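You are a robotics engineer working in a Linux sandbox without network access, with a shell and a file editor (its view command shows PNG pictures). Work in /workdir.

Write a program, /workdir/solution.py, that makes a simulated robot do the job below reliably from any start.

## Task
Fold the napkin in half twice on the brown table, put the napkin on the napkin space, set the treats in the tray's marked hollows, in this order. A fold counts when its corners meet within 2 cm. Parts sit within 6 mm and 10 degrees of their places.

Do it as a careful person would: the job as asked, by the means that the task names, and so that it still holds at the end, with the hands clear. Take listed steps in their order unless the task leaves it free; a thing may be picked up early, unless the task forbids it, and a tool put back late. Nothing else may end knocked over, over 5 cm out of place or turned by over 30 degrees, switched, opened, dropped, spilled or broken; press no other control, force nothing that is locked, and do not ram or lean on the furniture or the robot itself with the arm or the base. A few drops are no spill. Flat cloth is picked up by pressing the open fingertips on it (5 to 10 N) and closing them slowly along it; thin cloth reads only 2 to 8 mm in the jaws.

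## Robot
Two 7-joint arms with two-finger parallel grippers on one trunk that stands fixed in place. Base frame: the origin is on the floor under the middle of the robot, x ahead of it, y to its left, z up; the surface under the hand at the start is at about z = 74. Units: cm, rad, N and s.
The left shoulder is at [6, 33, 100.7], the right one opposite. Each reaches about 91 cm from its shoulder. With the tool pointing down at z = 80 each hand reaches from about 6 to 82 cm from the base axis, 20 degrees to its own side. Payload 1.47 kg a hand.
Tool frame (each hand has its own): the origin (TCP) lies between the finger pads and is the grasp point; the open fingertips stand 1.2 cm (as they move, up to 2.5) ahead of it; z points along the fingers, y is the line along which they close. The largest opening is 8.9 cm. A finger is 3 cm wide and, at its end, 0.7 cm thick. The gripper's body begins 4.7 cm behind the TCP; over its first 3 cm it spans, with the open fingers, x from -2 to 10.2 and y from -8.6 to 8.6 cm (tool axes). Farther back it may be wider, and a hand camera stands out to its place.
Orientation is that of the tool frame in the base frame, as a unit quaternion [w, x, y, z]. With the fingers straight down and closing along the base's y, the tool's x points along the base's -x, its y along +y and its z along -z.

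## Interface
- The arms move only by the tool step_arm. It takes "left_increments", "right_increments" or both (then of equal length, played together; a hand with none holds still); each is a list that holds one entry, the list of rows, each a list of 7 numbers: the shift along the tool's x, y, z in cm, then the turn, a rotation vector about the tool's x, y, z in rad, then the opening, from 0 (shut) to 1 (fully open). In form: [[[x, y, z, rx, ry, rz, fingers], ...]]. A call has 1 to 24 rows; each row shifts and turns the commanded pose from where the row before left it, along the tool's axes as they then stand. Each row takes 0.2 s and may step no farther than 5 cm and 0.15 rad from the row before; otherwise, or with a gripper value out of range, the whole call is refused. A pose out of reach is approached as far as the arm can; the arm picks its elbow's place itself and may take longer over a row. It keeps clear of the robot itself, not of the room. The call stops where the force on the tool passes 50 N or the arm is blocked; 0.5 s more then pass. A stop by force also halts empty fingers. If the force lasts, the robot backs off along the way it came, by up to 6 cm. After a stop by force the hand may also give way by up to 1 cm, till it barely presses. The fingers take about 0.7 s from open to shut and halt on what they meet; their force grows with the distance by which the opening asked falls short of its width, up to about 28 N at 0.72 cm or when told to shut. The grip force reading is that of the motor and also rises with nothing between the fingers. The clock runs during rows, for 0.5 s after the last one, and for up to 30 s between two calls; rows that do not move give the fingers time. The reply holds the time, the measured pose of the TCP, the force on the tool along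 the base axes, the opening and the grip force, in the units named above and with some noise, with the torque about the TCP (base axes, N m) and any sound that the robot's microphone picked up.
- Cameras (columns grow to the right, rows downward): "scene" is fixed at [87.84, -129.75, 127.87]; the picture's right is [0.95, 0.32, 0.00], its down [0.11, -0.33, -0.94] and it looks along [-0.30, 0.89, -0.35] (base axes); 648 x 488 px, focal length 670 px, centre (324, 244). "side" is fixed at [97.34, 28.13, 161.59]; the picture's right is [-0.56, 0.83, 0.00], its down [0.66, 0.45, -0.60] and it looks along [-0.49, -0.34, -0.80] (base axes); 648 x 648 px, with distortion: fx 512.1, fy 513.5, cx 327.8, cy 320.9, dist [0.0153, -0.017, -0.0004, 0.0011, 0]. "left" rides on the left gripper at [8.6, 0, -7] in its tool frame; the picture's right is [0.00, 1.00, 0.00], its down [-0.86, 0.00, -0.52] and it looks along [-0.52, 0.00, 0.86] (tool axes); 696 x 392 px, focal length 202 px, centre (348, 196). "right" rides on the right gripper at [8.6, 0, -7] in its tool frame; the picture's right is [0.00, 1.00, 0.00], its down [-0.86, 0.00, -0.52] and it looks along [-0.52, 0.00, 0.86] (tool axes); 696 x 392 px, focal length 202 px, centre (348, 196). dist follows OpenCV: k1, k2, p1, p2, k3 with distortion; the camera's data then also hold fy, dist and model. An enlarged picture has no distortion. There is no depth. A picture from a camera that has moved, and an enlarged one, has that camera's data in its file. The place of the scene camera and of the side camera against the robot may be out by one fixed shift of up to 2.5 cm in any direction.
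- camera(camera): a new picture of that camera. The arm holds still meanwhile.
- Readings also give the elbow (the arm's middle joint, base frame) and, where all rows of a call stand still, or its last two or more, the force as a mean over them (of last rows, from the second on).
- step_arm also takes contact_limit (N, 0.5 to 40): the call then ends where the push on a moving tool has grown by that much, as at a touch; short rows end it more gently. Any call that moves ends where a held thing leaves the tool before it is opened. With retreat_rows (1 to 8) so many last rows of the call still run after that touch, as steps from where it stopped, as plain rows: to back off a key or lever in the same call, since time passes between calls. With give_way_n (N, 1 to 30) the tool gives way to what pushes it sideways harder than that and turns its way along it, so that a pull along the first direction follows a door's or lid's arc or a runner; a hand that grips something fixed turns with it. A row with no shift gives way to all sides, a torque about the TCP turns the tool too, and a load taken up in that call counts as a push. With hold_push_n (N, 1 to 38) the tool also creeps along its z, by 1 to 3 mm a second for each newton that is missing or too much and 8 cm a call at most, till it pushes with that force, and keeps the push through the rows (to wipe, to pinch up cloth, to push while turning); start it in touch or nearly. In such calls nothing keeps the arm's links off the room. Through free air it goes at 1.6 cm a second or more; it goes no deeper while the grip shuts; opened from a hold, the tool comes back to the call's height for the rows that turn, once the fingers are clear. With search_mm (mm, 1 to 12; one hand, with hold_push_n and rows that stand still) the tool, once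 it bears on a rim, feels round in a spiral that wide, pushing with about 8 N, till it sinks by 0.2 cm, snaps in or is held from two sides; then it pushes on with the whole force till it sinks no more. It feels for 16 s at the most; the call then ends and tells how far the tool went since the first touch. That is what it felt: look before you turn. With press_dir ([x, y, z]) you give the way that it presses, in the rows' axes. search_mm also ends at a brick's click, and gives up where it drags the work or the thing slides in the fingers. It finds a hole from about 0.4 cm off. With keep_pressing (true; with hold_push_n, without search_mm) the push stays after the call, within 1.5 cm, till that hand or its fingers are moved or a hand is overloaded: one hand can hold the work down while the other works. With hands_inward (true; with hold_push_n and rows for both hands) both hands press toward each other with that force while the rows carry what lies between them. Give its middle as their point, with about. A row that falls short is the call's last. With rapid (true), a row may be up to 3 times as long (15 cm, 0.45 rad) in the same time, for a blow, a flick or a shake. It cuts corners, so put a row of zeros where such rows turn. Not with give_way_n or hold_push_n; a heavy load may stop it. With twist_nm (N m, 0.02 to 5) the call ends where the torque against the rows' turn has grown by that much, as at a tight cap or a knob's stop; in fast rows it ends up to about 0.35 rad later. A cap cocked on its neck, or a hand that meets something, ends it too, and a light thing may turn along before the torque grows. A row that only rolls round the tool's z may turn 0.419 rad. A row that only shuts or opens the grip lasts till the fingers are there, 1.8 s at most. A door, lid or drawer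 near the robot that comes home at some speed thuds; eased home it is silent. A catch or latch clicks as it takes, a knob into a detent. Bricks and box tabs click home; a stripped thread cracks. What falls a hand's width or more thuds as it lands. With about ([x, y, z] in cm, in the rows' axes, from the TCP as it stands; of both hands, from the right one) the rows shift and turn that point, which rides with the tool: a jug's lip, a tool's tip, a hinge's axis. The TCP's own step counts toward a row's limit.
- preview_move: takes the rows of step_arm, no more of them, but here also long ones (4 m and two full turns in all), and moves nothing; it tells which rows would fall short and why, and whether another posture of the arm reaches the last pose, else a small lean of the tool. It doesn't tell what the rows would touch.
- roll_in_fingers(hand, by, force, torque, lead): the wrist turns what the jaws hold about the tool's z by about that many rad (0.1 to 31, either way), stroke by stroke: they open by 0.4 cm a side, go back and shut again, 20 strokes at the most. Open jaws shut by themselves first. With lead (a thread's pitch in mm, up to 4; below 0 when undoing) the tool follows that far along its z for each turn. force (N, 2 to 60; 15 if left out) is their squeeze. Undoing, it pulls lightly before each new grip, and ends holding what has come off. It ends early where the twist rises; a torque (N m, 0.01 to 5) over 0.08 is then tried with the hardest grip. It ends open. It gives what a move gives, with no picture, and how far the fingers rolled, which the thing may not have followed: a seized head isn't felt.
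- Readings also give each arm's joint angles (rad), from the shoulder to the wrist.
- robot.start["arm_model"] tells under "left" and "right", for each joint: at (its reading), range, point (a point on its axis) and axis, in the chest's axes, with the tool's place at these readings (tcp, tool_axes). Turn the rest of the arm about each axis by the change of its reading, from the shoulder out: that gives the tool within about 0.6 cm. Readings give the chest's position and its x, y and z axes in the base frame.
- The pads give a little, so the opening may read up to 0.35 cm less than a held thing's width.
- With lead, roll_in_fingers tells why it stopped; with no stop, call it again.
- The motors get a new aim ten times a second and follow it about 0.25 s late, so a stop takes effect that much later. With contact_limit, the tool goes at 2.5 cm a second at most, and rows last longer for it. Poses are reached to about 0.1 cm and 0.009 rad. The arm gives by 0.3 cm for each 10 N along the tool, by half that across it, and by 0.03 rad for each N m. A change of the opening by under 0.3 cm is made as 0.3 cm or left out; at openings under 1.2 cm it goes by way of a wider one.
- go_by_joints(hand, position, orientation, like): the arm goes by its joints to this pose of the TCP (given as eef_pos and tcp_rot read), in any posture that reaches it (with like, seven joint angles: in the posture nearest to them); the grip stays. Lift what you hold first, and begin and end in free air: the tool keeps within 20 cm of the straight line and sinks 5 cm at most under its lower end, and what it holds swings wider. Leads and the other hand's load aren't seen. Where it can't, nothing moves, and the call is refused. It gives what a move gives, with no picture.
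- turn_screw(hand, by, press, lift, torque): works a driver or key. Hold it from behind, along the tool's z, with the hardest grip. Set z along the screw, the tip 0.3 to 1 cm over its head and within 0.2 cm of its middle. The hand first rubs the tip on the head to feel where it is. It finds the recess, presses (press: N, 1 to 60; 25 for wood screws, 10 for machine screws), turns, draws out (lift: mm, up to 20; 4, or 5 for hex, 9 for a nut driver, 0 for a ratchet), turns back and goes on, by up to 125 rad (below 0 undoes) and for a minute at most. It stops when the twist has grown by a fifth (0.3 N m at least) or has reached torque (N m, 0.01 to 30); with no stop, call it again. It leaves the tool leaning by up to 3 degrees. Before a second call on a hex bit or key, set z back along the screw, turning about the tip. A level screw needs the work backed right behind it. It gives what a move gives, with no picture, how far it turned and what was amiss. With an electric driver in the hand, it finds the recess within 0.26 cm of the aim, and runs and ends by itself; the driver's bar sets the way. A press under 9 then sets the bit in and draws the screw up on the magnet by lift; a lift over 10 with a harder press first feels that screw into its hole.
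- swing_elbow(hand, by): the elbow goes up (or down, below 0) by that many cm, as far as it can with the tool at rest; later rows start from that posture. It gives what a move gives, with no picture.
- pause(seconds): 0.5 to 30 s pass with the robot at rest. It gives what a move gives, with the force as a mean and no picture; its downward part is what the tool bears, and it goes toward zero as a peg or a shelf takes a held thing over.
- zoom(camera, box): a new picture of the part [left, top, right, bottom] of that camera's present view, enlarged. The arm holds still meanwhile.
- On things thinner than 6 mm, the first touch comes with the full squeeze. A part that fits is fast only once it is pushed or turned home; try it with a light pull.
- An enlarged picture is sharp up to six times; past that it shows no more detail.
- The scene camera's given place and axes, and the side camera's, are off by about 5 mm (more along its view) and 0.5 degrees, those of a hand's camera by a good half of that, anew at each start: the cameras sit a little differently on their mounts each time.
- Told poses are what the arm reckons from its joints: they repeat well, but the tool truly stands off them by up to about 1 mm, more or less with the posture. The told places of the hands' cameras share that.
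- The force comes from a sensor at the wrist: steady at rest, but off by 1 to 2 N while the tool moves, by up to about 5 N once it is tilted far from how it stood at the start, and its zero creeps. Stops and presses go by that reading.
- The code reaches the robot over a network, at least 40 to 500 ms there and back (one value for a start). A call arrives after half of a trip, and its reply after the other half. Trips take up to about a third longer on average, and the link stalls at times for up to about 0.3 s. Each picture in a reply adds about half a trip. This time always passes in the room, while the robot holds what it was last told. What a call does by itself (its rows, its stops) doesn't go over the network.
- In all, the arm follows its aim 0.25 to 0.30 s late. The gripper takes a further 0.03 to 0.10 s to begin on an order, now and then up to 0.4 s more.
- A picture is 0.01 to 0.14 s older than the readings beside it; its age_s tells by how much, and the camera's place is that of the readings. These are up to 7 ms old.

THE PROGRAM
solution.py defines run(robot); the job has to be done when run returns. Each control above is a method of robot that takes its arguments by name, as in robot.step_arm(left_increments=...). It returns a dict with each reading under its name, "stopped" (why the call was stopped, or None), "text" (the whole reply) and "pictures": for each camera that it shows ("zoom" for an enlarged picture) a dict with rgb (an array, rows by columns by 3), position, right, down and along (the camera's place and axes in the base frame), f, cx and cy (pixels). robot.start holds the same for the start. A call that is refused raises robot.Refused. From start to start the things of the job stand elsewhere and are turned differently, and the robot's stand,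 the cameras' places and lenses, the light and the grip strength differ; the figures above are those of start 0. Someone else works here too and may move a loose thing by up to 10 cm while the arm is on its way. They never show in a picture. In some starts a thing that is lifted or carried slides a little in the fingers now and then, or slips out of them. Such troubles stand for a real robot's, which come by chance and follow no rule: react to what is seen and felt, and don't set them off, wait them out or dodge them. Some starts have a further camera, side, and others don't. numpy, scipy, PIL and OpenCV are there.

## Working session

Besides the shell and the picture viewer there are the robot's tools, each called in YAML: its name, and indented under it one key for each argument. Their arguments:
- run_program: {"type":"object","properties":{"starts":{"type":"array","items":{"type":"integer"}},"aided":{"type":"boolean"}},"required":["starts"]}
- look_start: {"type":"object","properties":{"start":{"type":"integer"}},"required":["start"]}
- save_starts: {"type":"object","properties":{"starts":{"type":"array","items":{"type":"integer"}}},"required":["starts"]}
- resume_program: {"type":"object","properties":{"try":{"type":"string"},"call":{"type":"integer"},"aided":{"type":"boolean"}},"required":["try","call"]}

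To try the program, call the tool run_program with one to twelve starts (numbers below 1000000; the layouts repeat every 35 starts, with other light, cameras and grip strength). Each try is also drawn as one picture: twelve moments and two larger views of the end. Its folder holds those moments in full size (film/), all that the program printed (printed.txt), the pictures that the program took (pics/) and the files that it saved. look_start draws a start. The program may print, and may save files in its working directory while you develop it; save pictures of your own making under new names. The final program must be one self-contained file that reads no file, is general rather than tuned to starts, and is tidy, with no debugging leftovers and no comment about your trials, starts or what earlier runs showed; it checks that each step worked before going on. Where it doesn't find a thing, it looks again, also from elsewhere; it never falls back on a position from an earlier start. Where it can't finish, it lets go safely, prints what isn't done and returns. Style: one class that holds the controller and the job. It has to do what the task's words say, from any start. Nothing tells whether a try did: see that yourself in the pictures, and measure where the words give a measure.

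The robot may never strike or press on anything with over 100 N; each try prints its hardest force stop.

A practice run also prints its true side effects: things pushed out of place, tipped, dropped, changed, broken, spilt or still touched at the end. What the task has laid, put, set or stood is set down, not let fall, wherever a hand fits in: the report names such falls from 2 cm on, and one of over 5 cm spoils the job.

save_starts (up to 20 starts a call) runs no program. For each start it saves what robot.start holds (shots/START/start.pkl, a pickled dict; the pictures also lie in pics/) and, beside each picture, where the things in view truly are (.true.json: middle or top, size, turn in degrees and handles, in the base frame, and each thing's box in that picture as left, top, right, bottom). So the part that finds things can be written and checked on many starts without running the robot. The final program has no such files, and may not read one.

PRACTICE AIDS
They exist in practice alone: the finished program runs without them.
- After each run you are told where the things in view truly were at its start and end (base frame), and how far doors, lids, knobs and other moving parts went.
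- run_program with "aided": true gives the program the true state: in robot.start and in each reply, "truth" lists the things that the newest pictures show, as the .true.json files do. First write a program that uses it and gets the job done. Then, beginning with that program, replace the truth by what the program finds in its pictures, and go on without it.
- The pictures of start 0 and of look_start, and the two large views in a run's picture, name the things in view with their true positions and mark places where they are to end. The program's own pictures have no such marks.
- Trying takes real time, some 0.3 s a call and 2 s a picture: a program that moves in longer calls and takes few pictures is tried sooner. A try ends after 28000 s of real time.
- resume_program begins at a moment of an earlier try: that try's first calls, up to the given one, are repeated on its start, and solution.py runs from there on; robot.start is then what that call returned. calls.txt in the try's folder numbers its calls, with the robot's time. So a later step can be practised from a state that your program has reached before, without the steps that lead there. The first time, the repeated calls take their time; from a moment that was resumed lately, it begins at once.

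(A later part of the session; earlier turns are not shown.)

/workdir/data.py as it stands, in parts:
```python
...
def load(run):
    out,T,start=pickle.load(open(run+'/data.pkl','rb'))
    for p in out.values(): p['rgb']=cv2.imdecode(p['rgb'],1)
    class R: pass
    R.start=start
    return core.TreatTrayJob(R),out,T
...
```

```bash
cd /workdir && cat exp/s2.py && cat tools_truth.py data.py ana.py mont.py t6.py
```

```text
import sys; sys.path.insert(0,'/workdir')
from dev import *
# class, lean, pin, arc
V=[(c,*s) for s in[(38,0,0),(47,0,0),(38,1,0),(38,1,1),(47,1,0),(47,0,1)] for c in(1,-1)]
H=('left','right')
def fold1(d,cl):
    w=4.6; t1=30
    c=np.array(d.nap()['own_corners']); M=c.mean(0)
    u=c[0]+c[3]-c[1]-c[2]; phi=np.degrees(np.arctan2(u[1],u[0]))
    P=pair(at(M,92),phi,14,0,True)
    for h in H: d.joints(h,*P[h][:2])
    d.both([pair(at(M,z),phi,14,0,True) for z in(79,74.6)],w/8.89)
    d.ws=d.press(H,w); Lh=16-w/2; p1=20; e=dirv(p1+90*cl); pts=laypts(np.array([47,15.4 if cl>0 else 17,74])+e*5.3,e,Lh,zend=74.8+t1*.012)
    pts=pts+[pts[-1]+e*t1*.02]
    L=[pair(at(M,pts[0][2]),phi,14,0,True)]+[pair(at(M+(pts[0]-M)*f,pts[0][2]),phi+(p1-phi)*f,14,0,True) for f in np.linspace(0,1,9)[1:]]
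    d.both(L,step=2.5)
    F=lambda p,t,g=None:pairt(p,p1,14,0,True,e,t,g)
    d.both([F(p,t) for p,t in zip(pts[1:],np.interp(range(len(pts)-1),[1,len(pts)-3],[0,t1]))],step=2.5)
    d.both(release(F,pts[-1],e,t1))
    d.snap('open',M+[0,0,3]); c=d.oc
    u=c[0]+c[3]-c[1]-c[2]; p2=np.degrees(np.arctan2(u[1],u[0]))+90
    d.both([{'left':(d.pose('left')[0]+[0,8,0],d.pose('left')[1],None),'right':(d.pose('right')[0]+[0,-16,0],d.pose('right')[1],None)}])
    return c.mean(0)+dirv(p2)*7.7*cl,p2
def run(robot):
    d=Dev(robot); d.setup(); v=V[(d.start_no()-9)//35]; cl,t,pin,arc=v; ex,half,tau,w2=4,6.2,10,8.89
    M,p2=fold1(d,cl)
    d.both([pair(at(M,88),p2,12,tau),pair(at(M,80),p2,half,tau),pair(at(M,74.8-2.5+ext(w2)+(2.5-ext(w2))*.3),p2,half,tau)],w2/8.89,turn=.15)
    d.ws+=d.press(H,w2,n=14)
    e=dirv(p2+90); u=dirv(p2); Lh=16-w2/2; pts=laypts(np.array([47,15.,74])+e*(13-w2/2),e,Lh,zend=75.5)
    pts=[p-e*(ex-2) for p in pts]+[pts[-1],pts[-1]-UP*.5]
    d.both([pair(p,p2,half,tau) for p in [at(M,pts[0][2]),pts[0]]],step=2.5)
    F=lambda p,t,g=None:pairt(p,p2,half,tau,False,e,t,g)
    d.both([F(p,0) for p in pts[1:]],step=2.)
    d.both(release(F,pts[-1],e,0))
    d.snap('open2',pts[-1],11); s2=spread(d.oc); K=np.array(d.ctr)+e*7.8; log('K from release',(K-pts[-1])@e,(K-pts[-1])@u,(d.oc.mean(0)-pts[-1])@e)
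    h='right'; d.go('left',[45,45,100],step=5)
    def run1(L,**k): d.path({h:L},**k)
    w=4.; I=at(K+e*1.5,74.08+.7*np.sin(np.radians(t))); G=I-e*3.7
    d.joints(h,*tilted(I+UP*14,e,t,u,w)[:2])
    run1([tilted(I+UP*z,e,t,u,w) for z in(6,0)])
    if pin:
        R=Rot.from_rotvec(np.cross(UP,-e)*np.radians(22)).as_matrix()@facing(u,-e); Q=at(K-e*7,74.6)-2.5*R[:,2]
        d.joints('left',Q+UP*16-e*3,R); d.go('left',Q+UP*2,R,0); d.go('left',Q-UP*.6,R,step=.3,contact_limit=2); d.show('pin')
    if arc: run1([tilted(I-e*a+UP*z,e,t,u,w) for a,z in[(1.6,0),(2.2,.7),(2.9,1),(3.4,.4),(3.7,0)]],step=.5)
    else: run1([tilted(G,e,t,u,w)],step=.7)
    d.show('scoop'); d.snap('down',K,10)
    run1([tilted(G,e,t,u,x) for x in list(np.linspace(w,0,9)[1:])+[0,0]]); d.snap('shut',K,10)
    d.ws.append(d.last['right_grip_width'])
    if pin: d.go('left',Q+UP*6-e*2); d.go('left',[45,45,100],step=5)
    F=lambda p,e=e,u=u:tilted(p,e,0,u)
    run1([F(at(G-e*5,82)),F(at(G-e*7,92))],step=2.5); d.snap('hang3',at(G-e*7,86),14)
    T=np.array([40.6,-24.9,74.8]); e3=dirv(180); Lh=13.8; end=T+e3*(Lh-8.8)
    pts=[p+UP*.8 for p in laypts(end,e3,Lh,extra=1,zend=75.2)]
    tl=[0,0]+list(np.linspace(0,25,len(pts)-1)[1:])
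    G=lambda p,t=tl[-1]:tilted(p,e3,t,dirv(90))
    run1([G(at(pts[0],93),0)],step=3.5); run1([G(p,t) for p,t in zip(pts,tl)],step=2.)
    E=G(pts[-1])
    run1([(E[0],E[1],g) for g in(.12,.2,.3,.3)]+[G(pts[-1]+e3*2+UP*2)[:2]+(None,),G(pts[-1]+e3*3+UP*12)[:2]+(None,)])
    d.snap('end',T,16)
    print(v,d.ws,'fold2',s2,'end',spread(d.oc),'real %.0f'%(time.time()-d.t0))
import json,glob,pickle,sys
def truth(s):
    out={}
    for f in sorted(glob.glob(f'shots/{s}/pics/*.true.json')):
        for t in json.load(open(f))['things']:
            out.setdefault(t['name'],t)
    return out
if __name__=='__main__':
  for s in map(int,sys.argv[1:]):
    d=pickle.load(open(f'shots/{s}/start.pkl','rb'))
    print('==',s,list(d['pictures']),d['left_eef_pos'],d['right_eef_pos'],d['chest position'], d['left_tcp_rot'], d['right_tcp_rot'])
    for n,t in truth(s).items():
        print('  ',n,{k:v for k,v in t.items() if k not in('name','box','own_corners')})
import pickle,cv2,numpy as np,importlib,sys
sys.path.insert(0,'/workdir')
import core
def load(run):
    out,T,start=pickle.load(open(run+'/data.pkl','rb'))
    for p in out.values(): p['rgb']=cv2.imdecode(p['rgb'],1)
    class R: pass
    R.start=start
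    return core.TreatTrayJob(R),out,T
def sheet(ims,per,name='v/m.png',scale=1):
    ims=list(ims); H=max(i.shape[0] for i in ims); W=max(i.shape[1] for i in ims)
    ims=[np.pad(i if i.ndim==3 else np.dstack([i]*3),((0,H-i.shape[0]),(0,W-i.shape[1]),(0,0))) for i in ims]; ims+=[ims[0]*0]*(-len(ims)%per)
    M=np.vstack([np.hstack(ims[i:i+per]) for i in range(0,len(ims),per)])
    cv2.imwrite(name,cv2.resize(M.clip(0,255).astype('uint8'),None,fx=scale,fy=scale,interpolation=cv2.INTER_AREA)[...,::-1])
import glob,json,re
from tools_truth import truth
def load2(run):
    s=int(run.split('start')[1]); calls={}
    for l in open(run+'/calls.txt'):
        m=re.match(r'\s*(\d+)',l)
        if m: calls[int(m[1])]=l
    pics=[]
    for f in sorted(glob.glob(run+'/pics/*_zoom.json')):
        d=json.load(open(f)); p={k:(np.array(v) if isinstance(v,list) else v) for k,v in d.items()}
        p['rgb']=cv2.imread(f[:-4]+'png')[...,::-1].copy(); p['n']=int(f.split('/')[-1][:3]); pics.append(p)
    class R: pass
    R.start=pickle.load(open('shots/0/start.pkl','rb'))
    return core.TreatTrayJob(R),pics,truth(s%35) if s%35<20 else None
def each():
    for s,(r,m) in sorted(pickle.load(open('mounts.pkl','rb')).items()):
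        j,P,T=load2(r); j.mount=m
        for p,h in zip(P,'left right left left left right right right right right right right right right'.split()): p['hand']=h
        yield s,j,P,T
def pics(run):
    """zoom pictures of a Dev run by call number"""
    j,P,T=load2(run); out={}
    cams=[l.split() for l in open(run+'/cams.txt')]
    P=[p for p in P if p['rgb'].shape[:2]==(392,696)]
    for p,c in zip(P,cams):
        p['hand']=c[1]; j.mount[c[1]]=np.array(c[2:],float); out[int(c[0])]=p
    return j,out
def label(im,t):
    im=np.ascontiguousarray(np.nan_to_num(im).clip(0,255).astype('uint8')); cv2.putText(im,str(t),(4,22),0,.8,(0,255,255),2); return im
import sys,glob,re,numpy as np
pre=sys.argv[1]; tags=dict(t.split(':') for t in sys.argv[2].split(','))
for r in sorted(glob.glob(f'runs/{pre}_start*'),key=lambda x:int(x.split('start')[1])):
    print(r.split('start')[1]); seen=set()
    for l in open(r+'/log.txt'):
        m=re.match(r'(\w+) t=\S+ real \d+ (\[\[.*?\]\]) top (\S+) open (\S+) ctr (\[.*\])',l)
        if not m or m[1] not in tags or m[1] in seen: continue
        seen.add(m[1]); c=np.array(eval(m[2])); a=np.radians(float(tags[m[1]])); B=np.array([[np.cos(a),np.sin(a),0],[-np.sin(a),np.cos(a),0],[0,0,1]])
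        k=(c-c.mean(0))@B.T
        print('  %-7s'%m[1],' | '.join(' '.join('%5.1f'%x for x in k[:,i]) for i in range(3)),' spread %.1f'%max(np.linalg.norm(p-q) for p in c for q in c),'top',m[3],'open',m[4])
import sys,glob,cv2,numpy as np,re
pre=sys.argv[1]; sel=list(map(int,sys.argv[2].split(','))); sc=float(sys.argv[3]) if len(sys.argv)>3 else 1; per=int(sys.argv[4]) if len(sys.argv)>4 else 1
rows=[]
for r in sorted(glob.glob(f'runs/{pre}_start*'),key=lambda x:int(x.split('start')[1])):
    if len(sys.argv)>5 and r.split('start')[1] not in sys.argv[5].split(','): continue
    im=cv2.imread(r+'/sheet.png')
    if im is None: continue
    cells=[im[y:y+300,x:x+400] for y in range(0,im.shape[0],300) for x in range(0,1600,400)]
    cells=[c for c in cells if c.any()]
    row=np.hstack([cells[i] if -len(cells)<=i<len(cells) else cells[0]*0 for i in sel]); cv2.putText(row,r.split('start')[1],(4,290),0,.9,(0,255,255),2); rows.append(row)
rows+=[rows[0]*0]*(-len(rows)%per)
M=np.vstack([np.hstack(rows[i:i+per]) for i in range(0,len(rows),per)])
cv2.imwrite('v/m.png',cv2.resize(M,None,fx=sc,fy=sc,interpolation=cv2.INTER_AREA))
import data,core,numpy as np,glob,re
from core import *
from tools_truth import truth
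np.set_printoptions(precision=2,suppress=True,linewidth=200)
N=dict(milk='small milk bottle',pie='mince pie',orange='small orange',apple='small apple',carrot='carrot')
for r in sorted(glob.glob('runs/023_*')):
    s=int(r.split('start')[1]); j,P=data.pics(r); T=truth(s%35); ks=sorted(P)
    j.find_tray(P[24],(50,-25),32)
    c=np.array(T['napkin']['own_corners']); j.spread=(c.mean(0),bearing(c[3]-c[0]))
    out=[]
    for n in (24,26,28,30):
        f=j.note_treats(P[n],(66,-20))
        out.append(''.join((k[0] if apart(j.treats[k][0],T[N[k]]['centre'])<.8 else k[0].upper()+'!') for k in sorted(f)))
    ins=[int(l.split('|')[0]) for l in open(r+'/log.txt') if ' sits ' in l]
    res=[]
    for n in sorted(set(ins))[-2:]:
        j.seated=set(TREATS); j.find_tray(P[n],j.tray[0],14)
        x=''
        for k in TREATS:
            f=j.find_treat(P[n],k,j.hollow(k,0),3,TRAY_FLOOR); x+=' %s %s'%(k[0],'-' if not f else '%.2f'%apart(f[0],j.hollow(k,0)))
        res.append(x)
    print(s,out,res)
```

```bash
cd /workdir && ls runs | tail -30; ls runs/026* | head -20; ls runs/026_*start9*/ 2>/dev/null | head; python - <<'E'
import pickle
s=pickle.load(open('shots/9/start.pkl','rb'))
print(s.keys())
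import json,glob
for f in glob.glob('shots/9/pics/*scene.true.json'): print(json.dumps(json.load(open(f)))[:3000])
E
```

```text
024_start324
024_start359
024_start394
024_start44
024_start79
024_start9
025_start114
025_start149
025_start184
025_start219
025_start254
025_start289
025_start324
025_start359
025_start394
025_start44
025_start79
025_start9
026_start114
026_start149
026_start184
026_start219
026_start254
026_start289
026_start324
026_start359
026_start394
026_start44
026_start79
026_start9
runs/026_start114:
calls.txt
film
film.png
log.txt
pics
printed.txt
sheet.png
solution.py

runs/026_start149:
calls.txt
film
film.png
log.txt
pics
printed.txt
sheet.png
solution.py

calls.txt
film
film.png
log.txt
pics
printed.txt
sheet.png
solution.py
dict_keys(['stopped', 'text', 'time_s', 'left_eef_pos', 'left_tcp_rot', 'left_ft_force', 'left_torque', 'left_grip_width', 'left_finger_force', 'left_joint angles', 'left_elbow', 'right_eef_pos', 'right_tcp_rot', 'right_ft_force', 'right_torque', 'right_grip_width', 'right_finger_force', 'right_joint angles', 'right_elbow', 'chest position', 'chest axes', 'pictures', 'arm_model'])
{"time_s": 0.0, "things": [{"name": "napkin", "centre": [44.9, 19.4, 74.2], "corners": [[29.0, 3.7, 74.0], [60.9, 3.6, 74.1], [60.6, 35.5, 74.0], [28.7, 34.8, 74.0]], "top_z": 75.2, "own_corners": [[28.7, 34.8, 74.0], [29.0, 3.7, 74.0], [60.9, 3.6, 74.1], [60.6, 35.5, 74.0]], "lies_open": 1.0, "box": [206, 303, 607, 488]}, {"name": "brown table", "top": [61.0, -5.0, 74.0], "size": [123.0, 68.0], "yaw": -90.0}, {"name": "napkin space", "top": [40.6, -24.9, 74.8], "size": [20.8, 20.8], "yaw": -90.0}, {"name": "wooden treat tray", "centre": [40.6, -34.0, 74.9], "size": [41.3, 23.0, 1.8], "yaw": -90.0, "tilt": 0, "foot_top_z": [74.0, 75.8], "box": [128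, 201, 345, 297]}, {"name": "small milk bottle", "centre": [58.3, -16.3, 79.2], "size": [4.8, 4.8, 10.4], "yaw": -78.0, "tilt": 0, "foot_top_z": [74.0, 84.4], "box": [148, 228, 185, 305]}, {"name": "mince pie", "centre": [67.8, -21.0, 75.4], "size": [5.5, 5.5, 2.9], "yaw": -178.0, "tilt": 0, "foot_top_z": [74.0, 76.9], "box": [70, 279, 111, 308]}, {"name": "small orange", "centre": [61.1, -39.9, 76.2], "size": [5.6, 5.6, 4.4], "yaw": 114.0, "tilt": 0, "foot_top_z": [74.0, 78.4], "box": [85, 230, 119, 258]}, {"name": "small apple", "centre": [58.9, -31.1, 76.4], "size": [5.5, 5.5, 4.8], "yaw": -89.0, "tilt": 0, "foot_top_z": [74.0, 78.8], "box": [113, 236, 148, 272]}, {"name": "carrot", "centre": [68.6, -6.7, 75.1], "size": [2.5, 2.5, 11.6], "yaw": 22.0, "tilt": 89, "foot_top_z": [73.6, 76.7], "box": [79, 315, 148, 353]}]}
```

```bash
cd /workdir && cat runs/026_start289/printed.txt; cat runs/026_start289/log.txt | cut -c1-260 | head -40; python tools_truth.py 0 1 2 3 4 5 6 7 8 9 10 11 12 13 14 15 16 17 18 19 | grep -E "^==|napkin \{|tray" | cut -c1-170 | awk '{print}' | sed -e 's/corners.*//' | head -70
```

```text
(8.89, 0.2, 0.6, 0, 30) [0.16, 0.16, 0.24, 0.24] fold2 0.6 fence 0.7 real 711
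pinch t=22.0 dt=93.1 None [] 
   left [44.8, 33.43, 76.55] F[-1.8, 0.4, 6.9] w0.16 gf28.0 q[-0.18, 0.15, 0.17, 2.56, -0.06, 0.43, 1.61] 
   right [45.04, 5.54, 76.52] F[-0.5, 0.8, 6.1] w0.16 gf27.6 q[0.44, 0.58, 0.36, 1.91, -0.31, 0.7, -0.6]
open t=34.3 real 237 [[65.7, 10.5, 74.0], [35.8, -0.5, 74.0], [35.4, -0.4, 74.1], [65.4, 10.5, 74.1]] top 75.5 open 0.49 ctr [48.1, 11.9, 74.2]
pinch t=46.8 dt=102.9 None [] 
   left [46.38, 18.54, 76.71] F[-1.7, 0.2, 6.4] w0.24 gf25.2 q[-0.35, 0.26, 0.62, 2.5, -0.03, 0.32, 2.2] 
   right [50.46, 6.42, 76.76] F[-0.4, -0.2, 7.0] w0.24 gf24.2 q[0.45, 0.66, 0.26, 1.77, 0.01, 0.68, 1.86]
pinch t=46.8 real 356 [[61.6, 8.2, 74.0], [40.2, 1.1, 74.0], [39.7, 1.1, 74.1], [61.1, 8.4, 74.1]] top 77.5 open 0.36 ctr [48.3, 11.8, 74.6]
hang2 t=49.7 real 402 [[59.9, 6.9, 76.6], [59.6, 6.8, 76.4], [58.1, 6.9, 76.0], [60.8, 8.0, 76.9]] top 91.1 open 0.08 ctr [57.3, 13.4, 84.1]
open2 t=56.8 real 501 [[53.9, 4.6, 74.1], [53.6, 4.8, 74.1], [53.7, 4.7, 74.0], [53.3, 4.8, 74.2]] top 76.7 open 0.22 ctr [44.3, 8.7, 74.8]
STOPPED step_arm stopped in row 7 (left hand): the force on the tool changed by as much as was asked; the commanded pose now lies on the row's line, as far along as the tool got time_s: 63.0 | left_eef_pos: [40.53, 9.03, 76.94] | left_tcp_rot: [0.11, 0.568, 0.
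fenceA t=69.0 real 619 [[53.9, 4.6, 74.3], [53.6, 4.7, 74.3], [53.7, 4.7, 74.0], [53.2, 4.6, 74.4]] top 76.8 open 0.22 ctr [44.2, 8.7, 74.6]
fenceB t=77.7 real 711 [[53.7, 4.6, 74.4], [53.6, 4.7, 74.3], [53.7, 4.7, 74.0], [53.1, 4.5, 74.4]] top 76.6 open 0.22 ctr [44.2, 8.7, 74.6]
== 0 ['scene', 'right', 'left', 'side'] [38.72, 5.76, 106.33] [44.48, -34.42, 105.03] [-0.01, 0.01, 100.71] [0.0, 0.0, 1.0, -0.001] [0.0, -0.001, 1.0, 0.0]
   napkin {'centre': [50.6, 17.4, 74.2], '
   wooden treat tray {'centre': [46.5, -31.1, 74.9], 'size': [41.3, 23.0, 1.8], 'yaw': -94.0, 'tilt': 0, 'foot_top_z': [74.0, 75.8]}
== 1 ['scene', 'right', 'left', 'side'] [38.25, 8.55, 105.9] [47.8, -32.7, 105.09] [-0.0, -0.0, 100.71] [0.0, 0.0, 1.0, 0.0] [0.0, 0.0, 1.0, 0.0]
   napkin {'centre': [60.2, 21.5, 74.2], '
   wooden treat tray {'centre': [47.8, -28.3, 74.9], 'size': [41.3, 23.0, 1.8], 'yaw': -96.0, 'tilt': 0, 'foot_top_z': [74.0, 75.8]}
== 2 ['scene', 'right', 'left', 'side'] [36.81, 13.39, 108.44] [42.48, -18.4, 103.69] [-0.02, 0.0, 100.71] [0.0, 0.001, 1.0, 0.0] [0.0, 0.001, 1.0, 0.0]
   napkin {'centre': [47.8, 33.0, 74.2], '
   wooden treat tray {'centre': [40.5, -21.2, 74.9], 'size': [41.3, 23.0, 1.8], 'yaw': -93.0, 'tilt': 0, 'foot_top_z': [74.0, 75.8]}
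== 3 ['scene', 'right', 'left', 'side'] [43.04, 16.98, 101.36] [41.12, -21.34, 105.06] [-0.01, 0.0, 100.72] [0.0, 0.001, 1.0, 0.0] [0.001, 0.001, 1.0, -0.001]
   napkin {'centre': [44.7, 30.1, 74.2], '
   wooden treat tray {'centre': [41.8, -24.3, 74.9], 'size': [41.3, 23.0, 1.8], 'yaw': -92.0, 'tilt': 0, 'foot_top_z': [74.0, 75.8]}
== 4 ['scene', 'right', 'left', 'side'] [57.79, 3.12, 98.28] [26.73, -67.28, 100.31] [0.0, -0.0, 100.72] [0.0, 0.001, 1.0, 0.0] [0.001, 0.0, 1.0, 0.0]
   napkin {'centre': [47.6, 19.6, 74.2], '
   wooden treat tray {'centre': [41.6, -27.2, 74.9], 'size': [41.3, 23.0, 1.8], 'yaw': -90.0, 'tilt': 0, 'foot_top_z': [74.0, 75.8]}
== 5 ['scene', 'right', 'left', 'side'] [38.31, 8.09, 106.6] [28.54, -66.07, 105.21] [-0.0, -0.0, 100.7] [0.0, 0.001, 1.0, 0.0] [0.001, 0.0, 1.0, 0.0]
   napkin {'centre': [58.3, 21.1, 74.2], '
   wooden treat tray {'centre': [52.3, -22.0, 74.9], 'size': [41.3, 23.0, 1.8], 'yaw': -90.0, 'tilt': 0, 'foot_top_z': [74.0, 75.8]}
== 6 ['scene', 'right', 'left', 'side'] [42.71, 17.8, 99.93] [41.18, -21.14, 104.64] [0.01, 0.0, 100.7] [0.0, 0.0, 1.0, 0.0] [0.001, 0.001, 1.0, 0.0]
   napkin {'centre': [46.8, 30.6, 74.2], '
   wooden treat tray {'centre': [42.7, -25.3, 74.9], 'size': [41.3, 23.0, 1.8], 'yaw': 94.0, 'tilt': 0, 'foot_top_z': [74.0, 75.8]}
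== 7 ['scene', 'right', 'left', 'side'] [48.89, 7.63, 102.0] [43.51, -24.89, 108.69] [0.0, 0.02, 100.69] [0.0, -0.001, 1.0, 0.001] [-0.001, 0.001, 1.0, 0.0]
   napkin {'centre': [56.4, 20.9, 74.2], '
   wooden treat tray {'centre': [44.8, -30.5, 74.9], 'size': [41.3, 23.0, 1.8], 'yaw': -87.0, 'tilt': 0, 'foot_top_z': [74.0, 75.8]}
== 8 ['scene', 'right', 'left', 'side'] [41.96, 19.6, 106.82] [37.54, -57.68, 107.65] [0.0, -0.0, 100.7] [0.0, 0.0, 1.0, 0.0] [0.0, 0.0, 1.0, 0.0]
   napkin {'centre': [52.6, 33.0, 74.2], '
   wooden treat tray {'centre': [41.7, -17.0, 74.9], 'size': [41.3, 23.0, 1.8], 'yaw': -89.0, 'tilt': 0, 'foot_top_z': [74.0, 75.8]}
== 9 ['scene', 'right', 'left', 'side'] [38.94, 3.93, 107.12] [42.21, -32.76, 106.51] [0.01, 0.0, 100.7] [0.0, 0.001, 1.0, 0.0] [-0.001, -0.001, 1.0, -0.002]
   napkin {'centre': [44.9, 19.4, 74.2], '
   wooden treat tray {'centre': [40.6, -34.0, 74.9], 'size': [41.3, 23.0, 1.8], 'yaw': -90.0, 'tilt': 0, 'foot_top_z': [74.0, 75.8]}
== 10 ['scene', 'right', 'left', 'side'] [44.05, 14.21, 99.55] [33.86, -61.73, 101.97] [-0.0, -0.02, 100.71] [0.0, 0.0, 1.0, 0.0] [0.001, 0.0, 1.0, 0.0]
   napkin {'centre': [58.2, 27.3, 74.2], '
   wooden treat tray {'centre': [49.4, -29.9, 74.9], 'size': [41.3, 23.0, 1.8], 'yaw': -99.0, 'tilt': 0, 'foot_top_z': [74.0, 75.8]}
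== 11 ['scene', 'right', 'left', 'side'] [43.25, 16.6, 106.42] [43.56, -15.58, 99.99] [0.02, -0.0, 100.72] [-0.001, -0.003, 1.0, -0.003] [0.0, 0.0, 1.0, 0.0]
   napkin {'centre': [56.3, 29.7, 74.2], '
   wooden treat tray {'centre': [46.1, -26.8, 74.9], 'size': [41.3, 23.0, 1.8], 'yaw': -88.0, 'tilt': 0, 'foot_top_z': [74.0, 75.8]}
== 12 ['scene', 'right', 'left', 'side'] [43.35, 23.95, 101.45] [43.19, -16.6, 99.99] [0.01, 0.0, 100.71] [0.001, 0.0, 1.0, -0.001] [0.0, 0.0, 1.0, 0.0]
   napkin {'centre': [48.8, 35.9, 74.2], '
   wooden treat tray {'centre': [44.5, -7.8, 74.9], 'size': [41.3, 23.0, 1.8], 'yaw': -89.0, 'tilt': 0, 'foot_top_z': [74.0, 75.8]}
== 13 ['scene', 'right', 'left', 'side'] [48.26, 8.73, 104.65] [46.15, -34.55, 106.37] [0.01, -0.01, 100.7] [0.0, 0.0, 1.0, 0.0] [0.0, 0.0, 1.0, 0.0]
   napkin {'centre': [45.9, 22.8, 74.2], '
   wooden treat tray {'centre': [40.9, -30.7, 74.9], 'size': [41.3, 23.0, 1.8], 'yaw': -90.0, 'tilt': 0, 'foot_top_z': [74.0, 75.8]}
== 14 ['scene', 'right', 'left', 'side'] [45.6, 7.98, 100.16] [48.22, -34.56, 100.76] [-0.0, -0.0, 100.68] [0.0, 0.0, 1.0, 0.0] [0.0, 0.001, 1.0, 0.0]
   napkin {'centre': [47.5, 26.0, 74.2], '
   wooden treat tray {'centre': [43.4, -26.9, 74.9], 'size': [41.3, 23.0, 1.8], 'yaw': -93.0, 'tilt': 0, 'foot_top_z': [74.0, 75.8]}
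== 15 ['scene', 'right', 'left', 'side'] [46.0, -5.25, 102.14] [42.9, -47.6, 100.43] [-0.01, -0.01, 100.69] [0.0, 0.001, 1.0, 0.0] [0.0, 0.001, 1.0, 0.001]
   napkin {'centre': [39.1, 6.9, 74.2], '
   wooden treat tray {'centre': [37.1, -46.3, 74.9], 'size': [41.3, 23.0, 1.8], 'yaw': -83.0, 'tilt': 0, 'foot_top_z': [74.0, 75.8]}
== 16 ['scene', 'right', 'left', 'side'] [37.85, 10.14, 106.37] [41.9, -19.6, 105.96] [-0.0, -0.01, 100.7] [0.001, -0.001, 1.0, -0.001] [0.001, 0.001, 1.0, 0.0]
   napkin {'centre': [44.7, 29.8, 74.2], '
   wooden treat tray {'centre': [43.3, -22.8, 74.9], 'size': [41.3, 23.0, 1.8], 'yaw': -96.0, 'tilt': 0, 'foot_top_z': [74.0, 75.8]}
== 17 ['scene', 'right', 'left', 'side'] [44.3, 13.5, 100.67] [49.28, -28.87, 100.21] [-0.0, 0.01, 100.69] [0.0, 0.001, 1.0, 0.0] [0.0, 0.0, 1.0, 0.0]
   napkin {'centre': [51.4, 19.6, 74.2], '
   wooden treat tray {'centre': [44.4, -31.1, 74.9], 'size': [41.3, 23.0, 1.8], 'yaw': -89.0, 'tilt': 0, 'foot_top_z': [74.0, 75.8]}
== 18 ['scene', 'right', 'left', 'side'] [43.58, 15.6, 106.69] [40.83, -21.78, 107.41] [-0.0, 0.02, 100.69] [0.0, 0.001, 1.0, 0.0] [0.0, 0.001, 1.0, 0.0]
   napkin {'centre': [42.7, 30.2, 74.2], '
   wooden treat tray {'centre': [38.1, -18.2, 74.9], 'size': [41.3, 23.0, 1.8], 'yaw': -85.0, 'tilt': 0, 'foot_top_z': [74.0, 75.8]}
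== 19 ['scene', 'right', 'left', 'side'] [45.05, 10.5, 99.54] [47.11, -36.72, 98.08] [-0.0, -0.01, 100.69] [0.0, 0.001, 1.0, 0.0] [0.002, 0.0, 1.0, -0.003]
   napkin {'centre': [50.7, 19.2, 74.2], '
   wooden treat tray {'centre': [44.5, -33.0, 74.9], 'size': [41.3, 23.0, 1.8], 'yaw': -89.0, 'tilt': 0, 'foot_top_z': [74.0, 75.8]}
```

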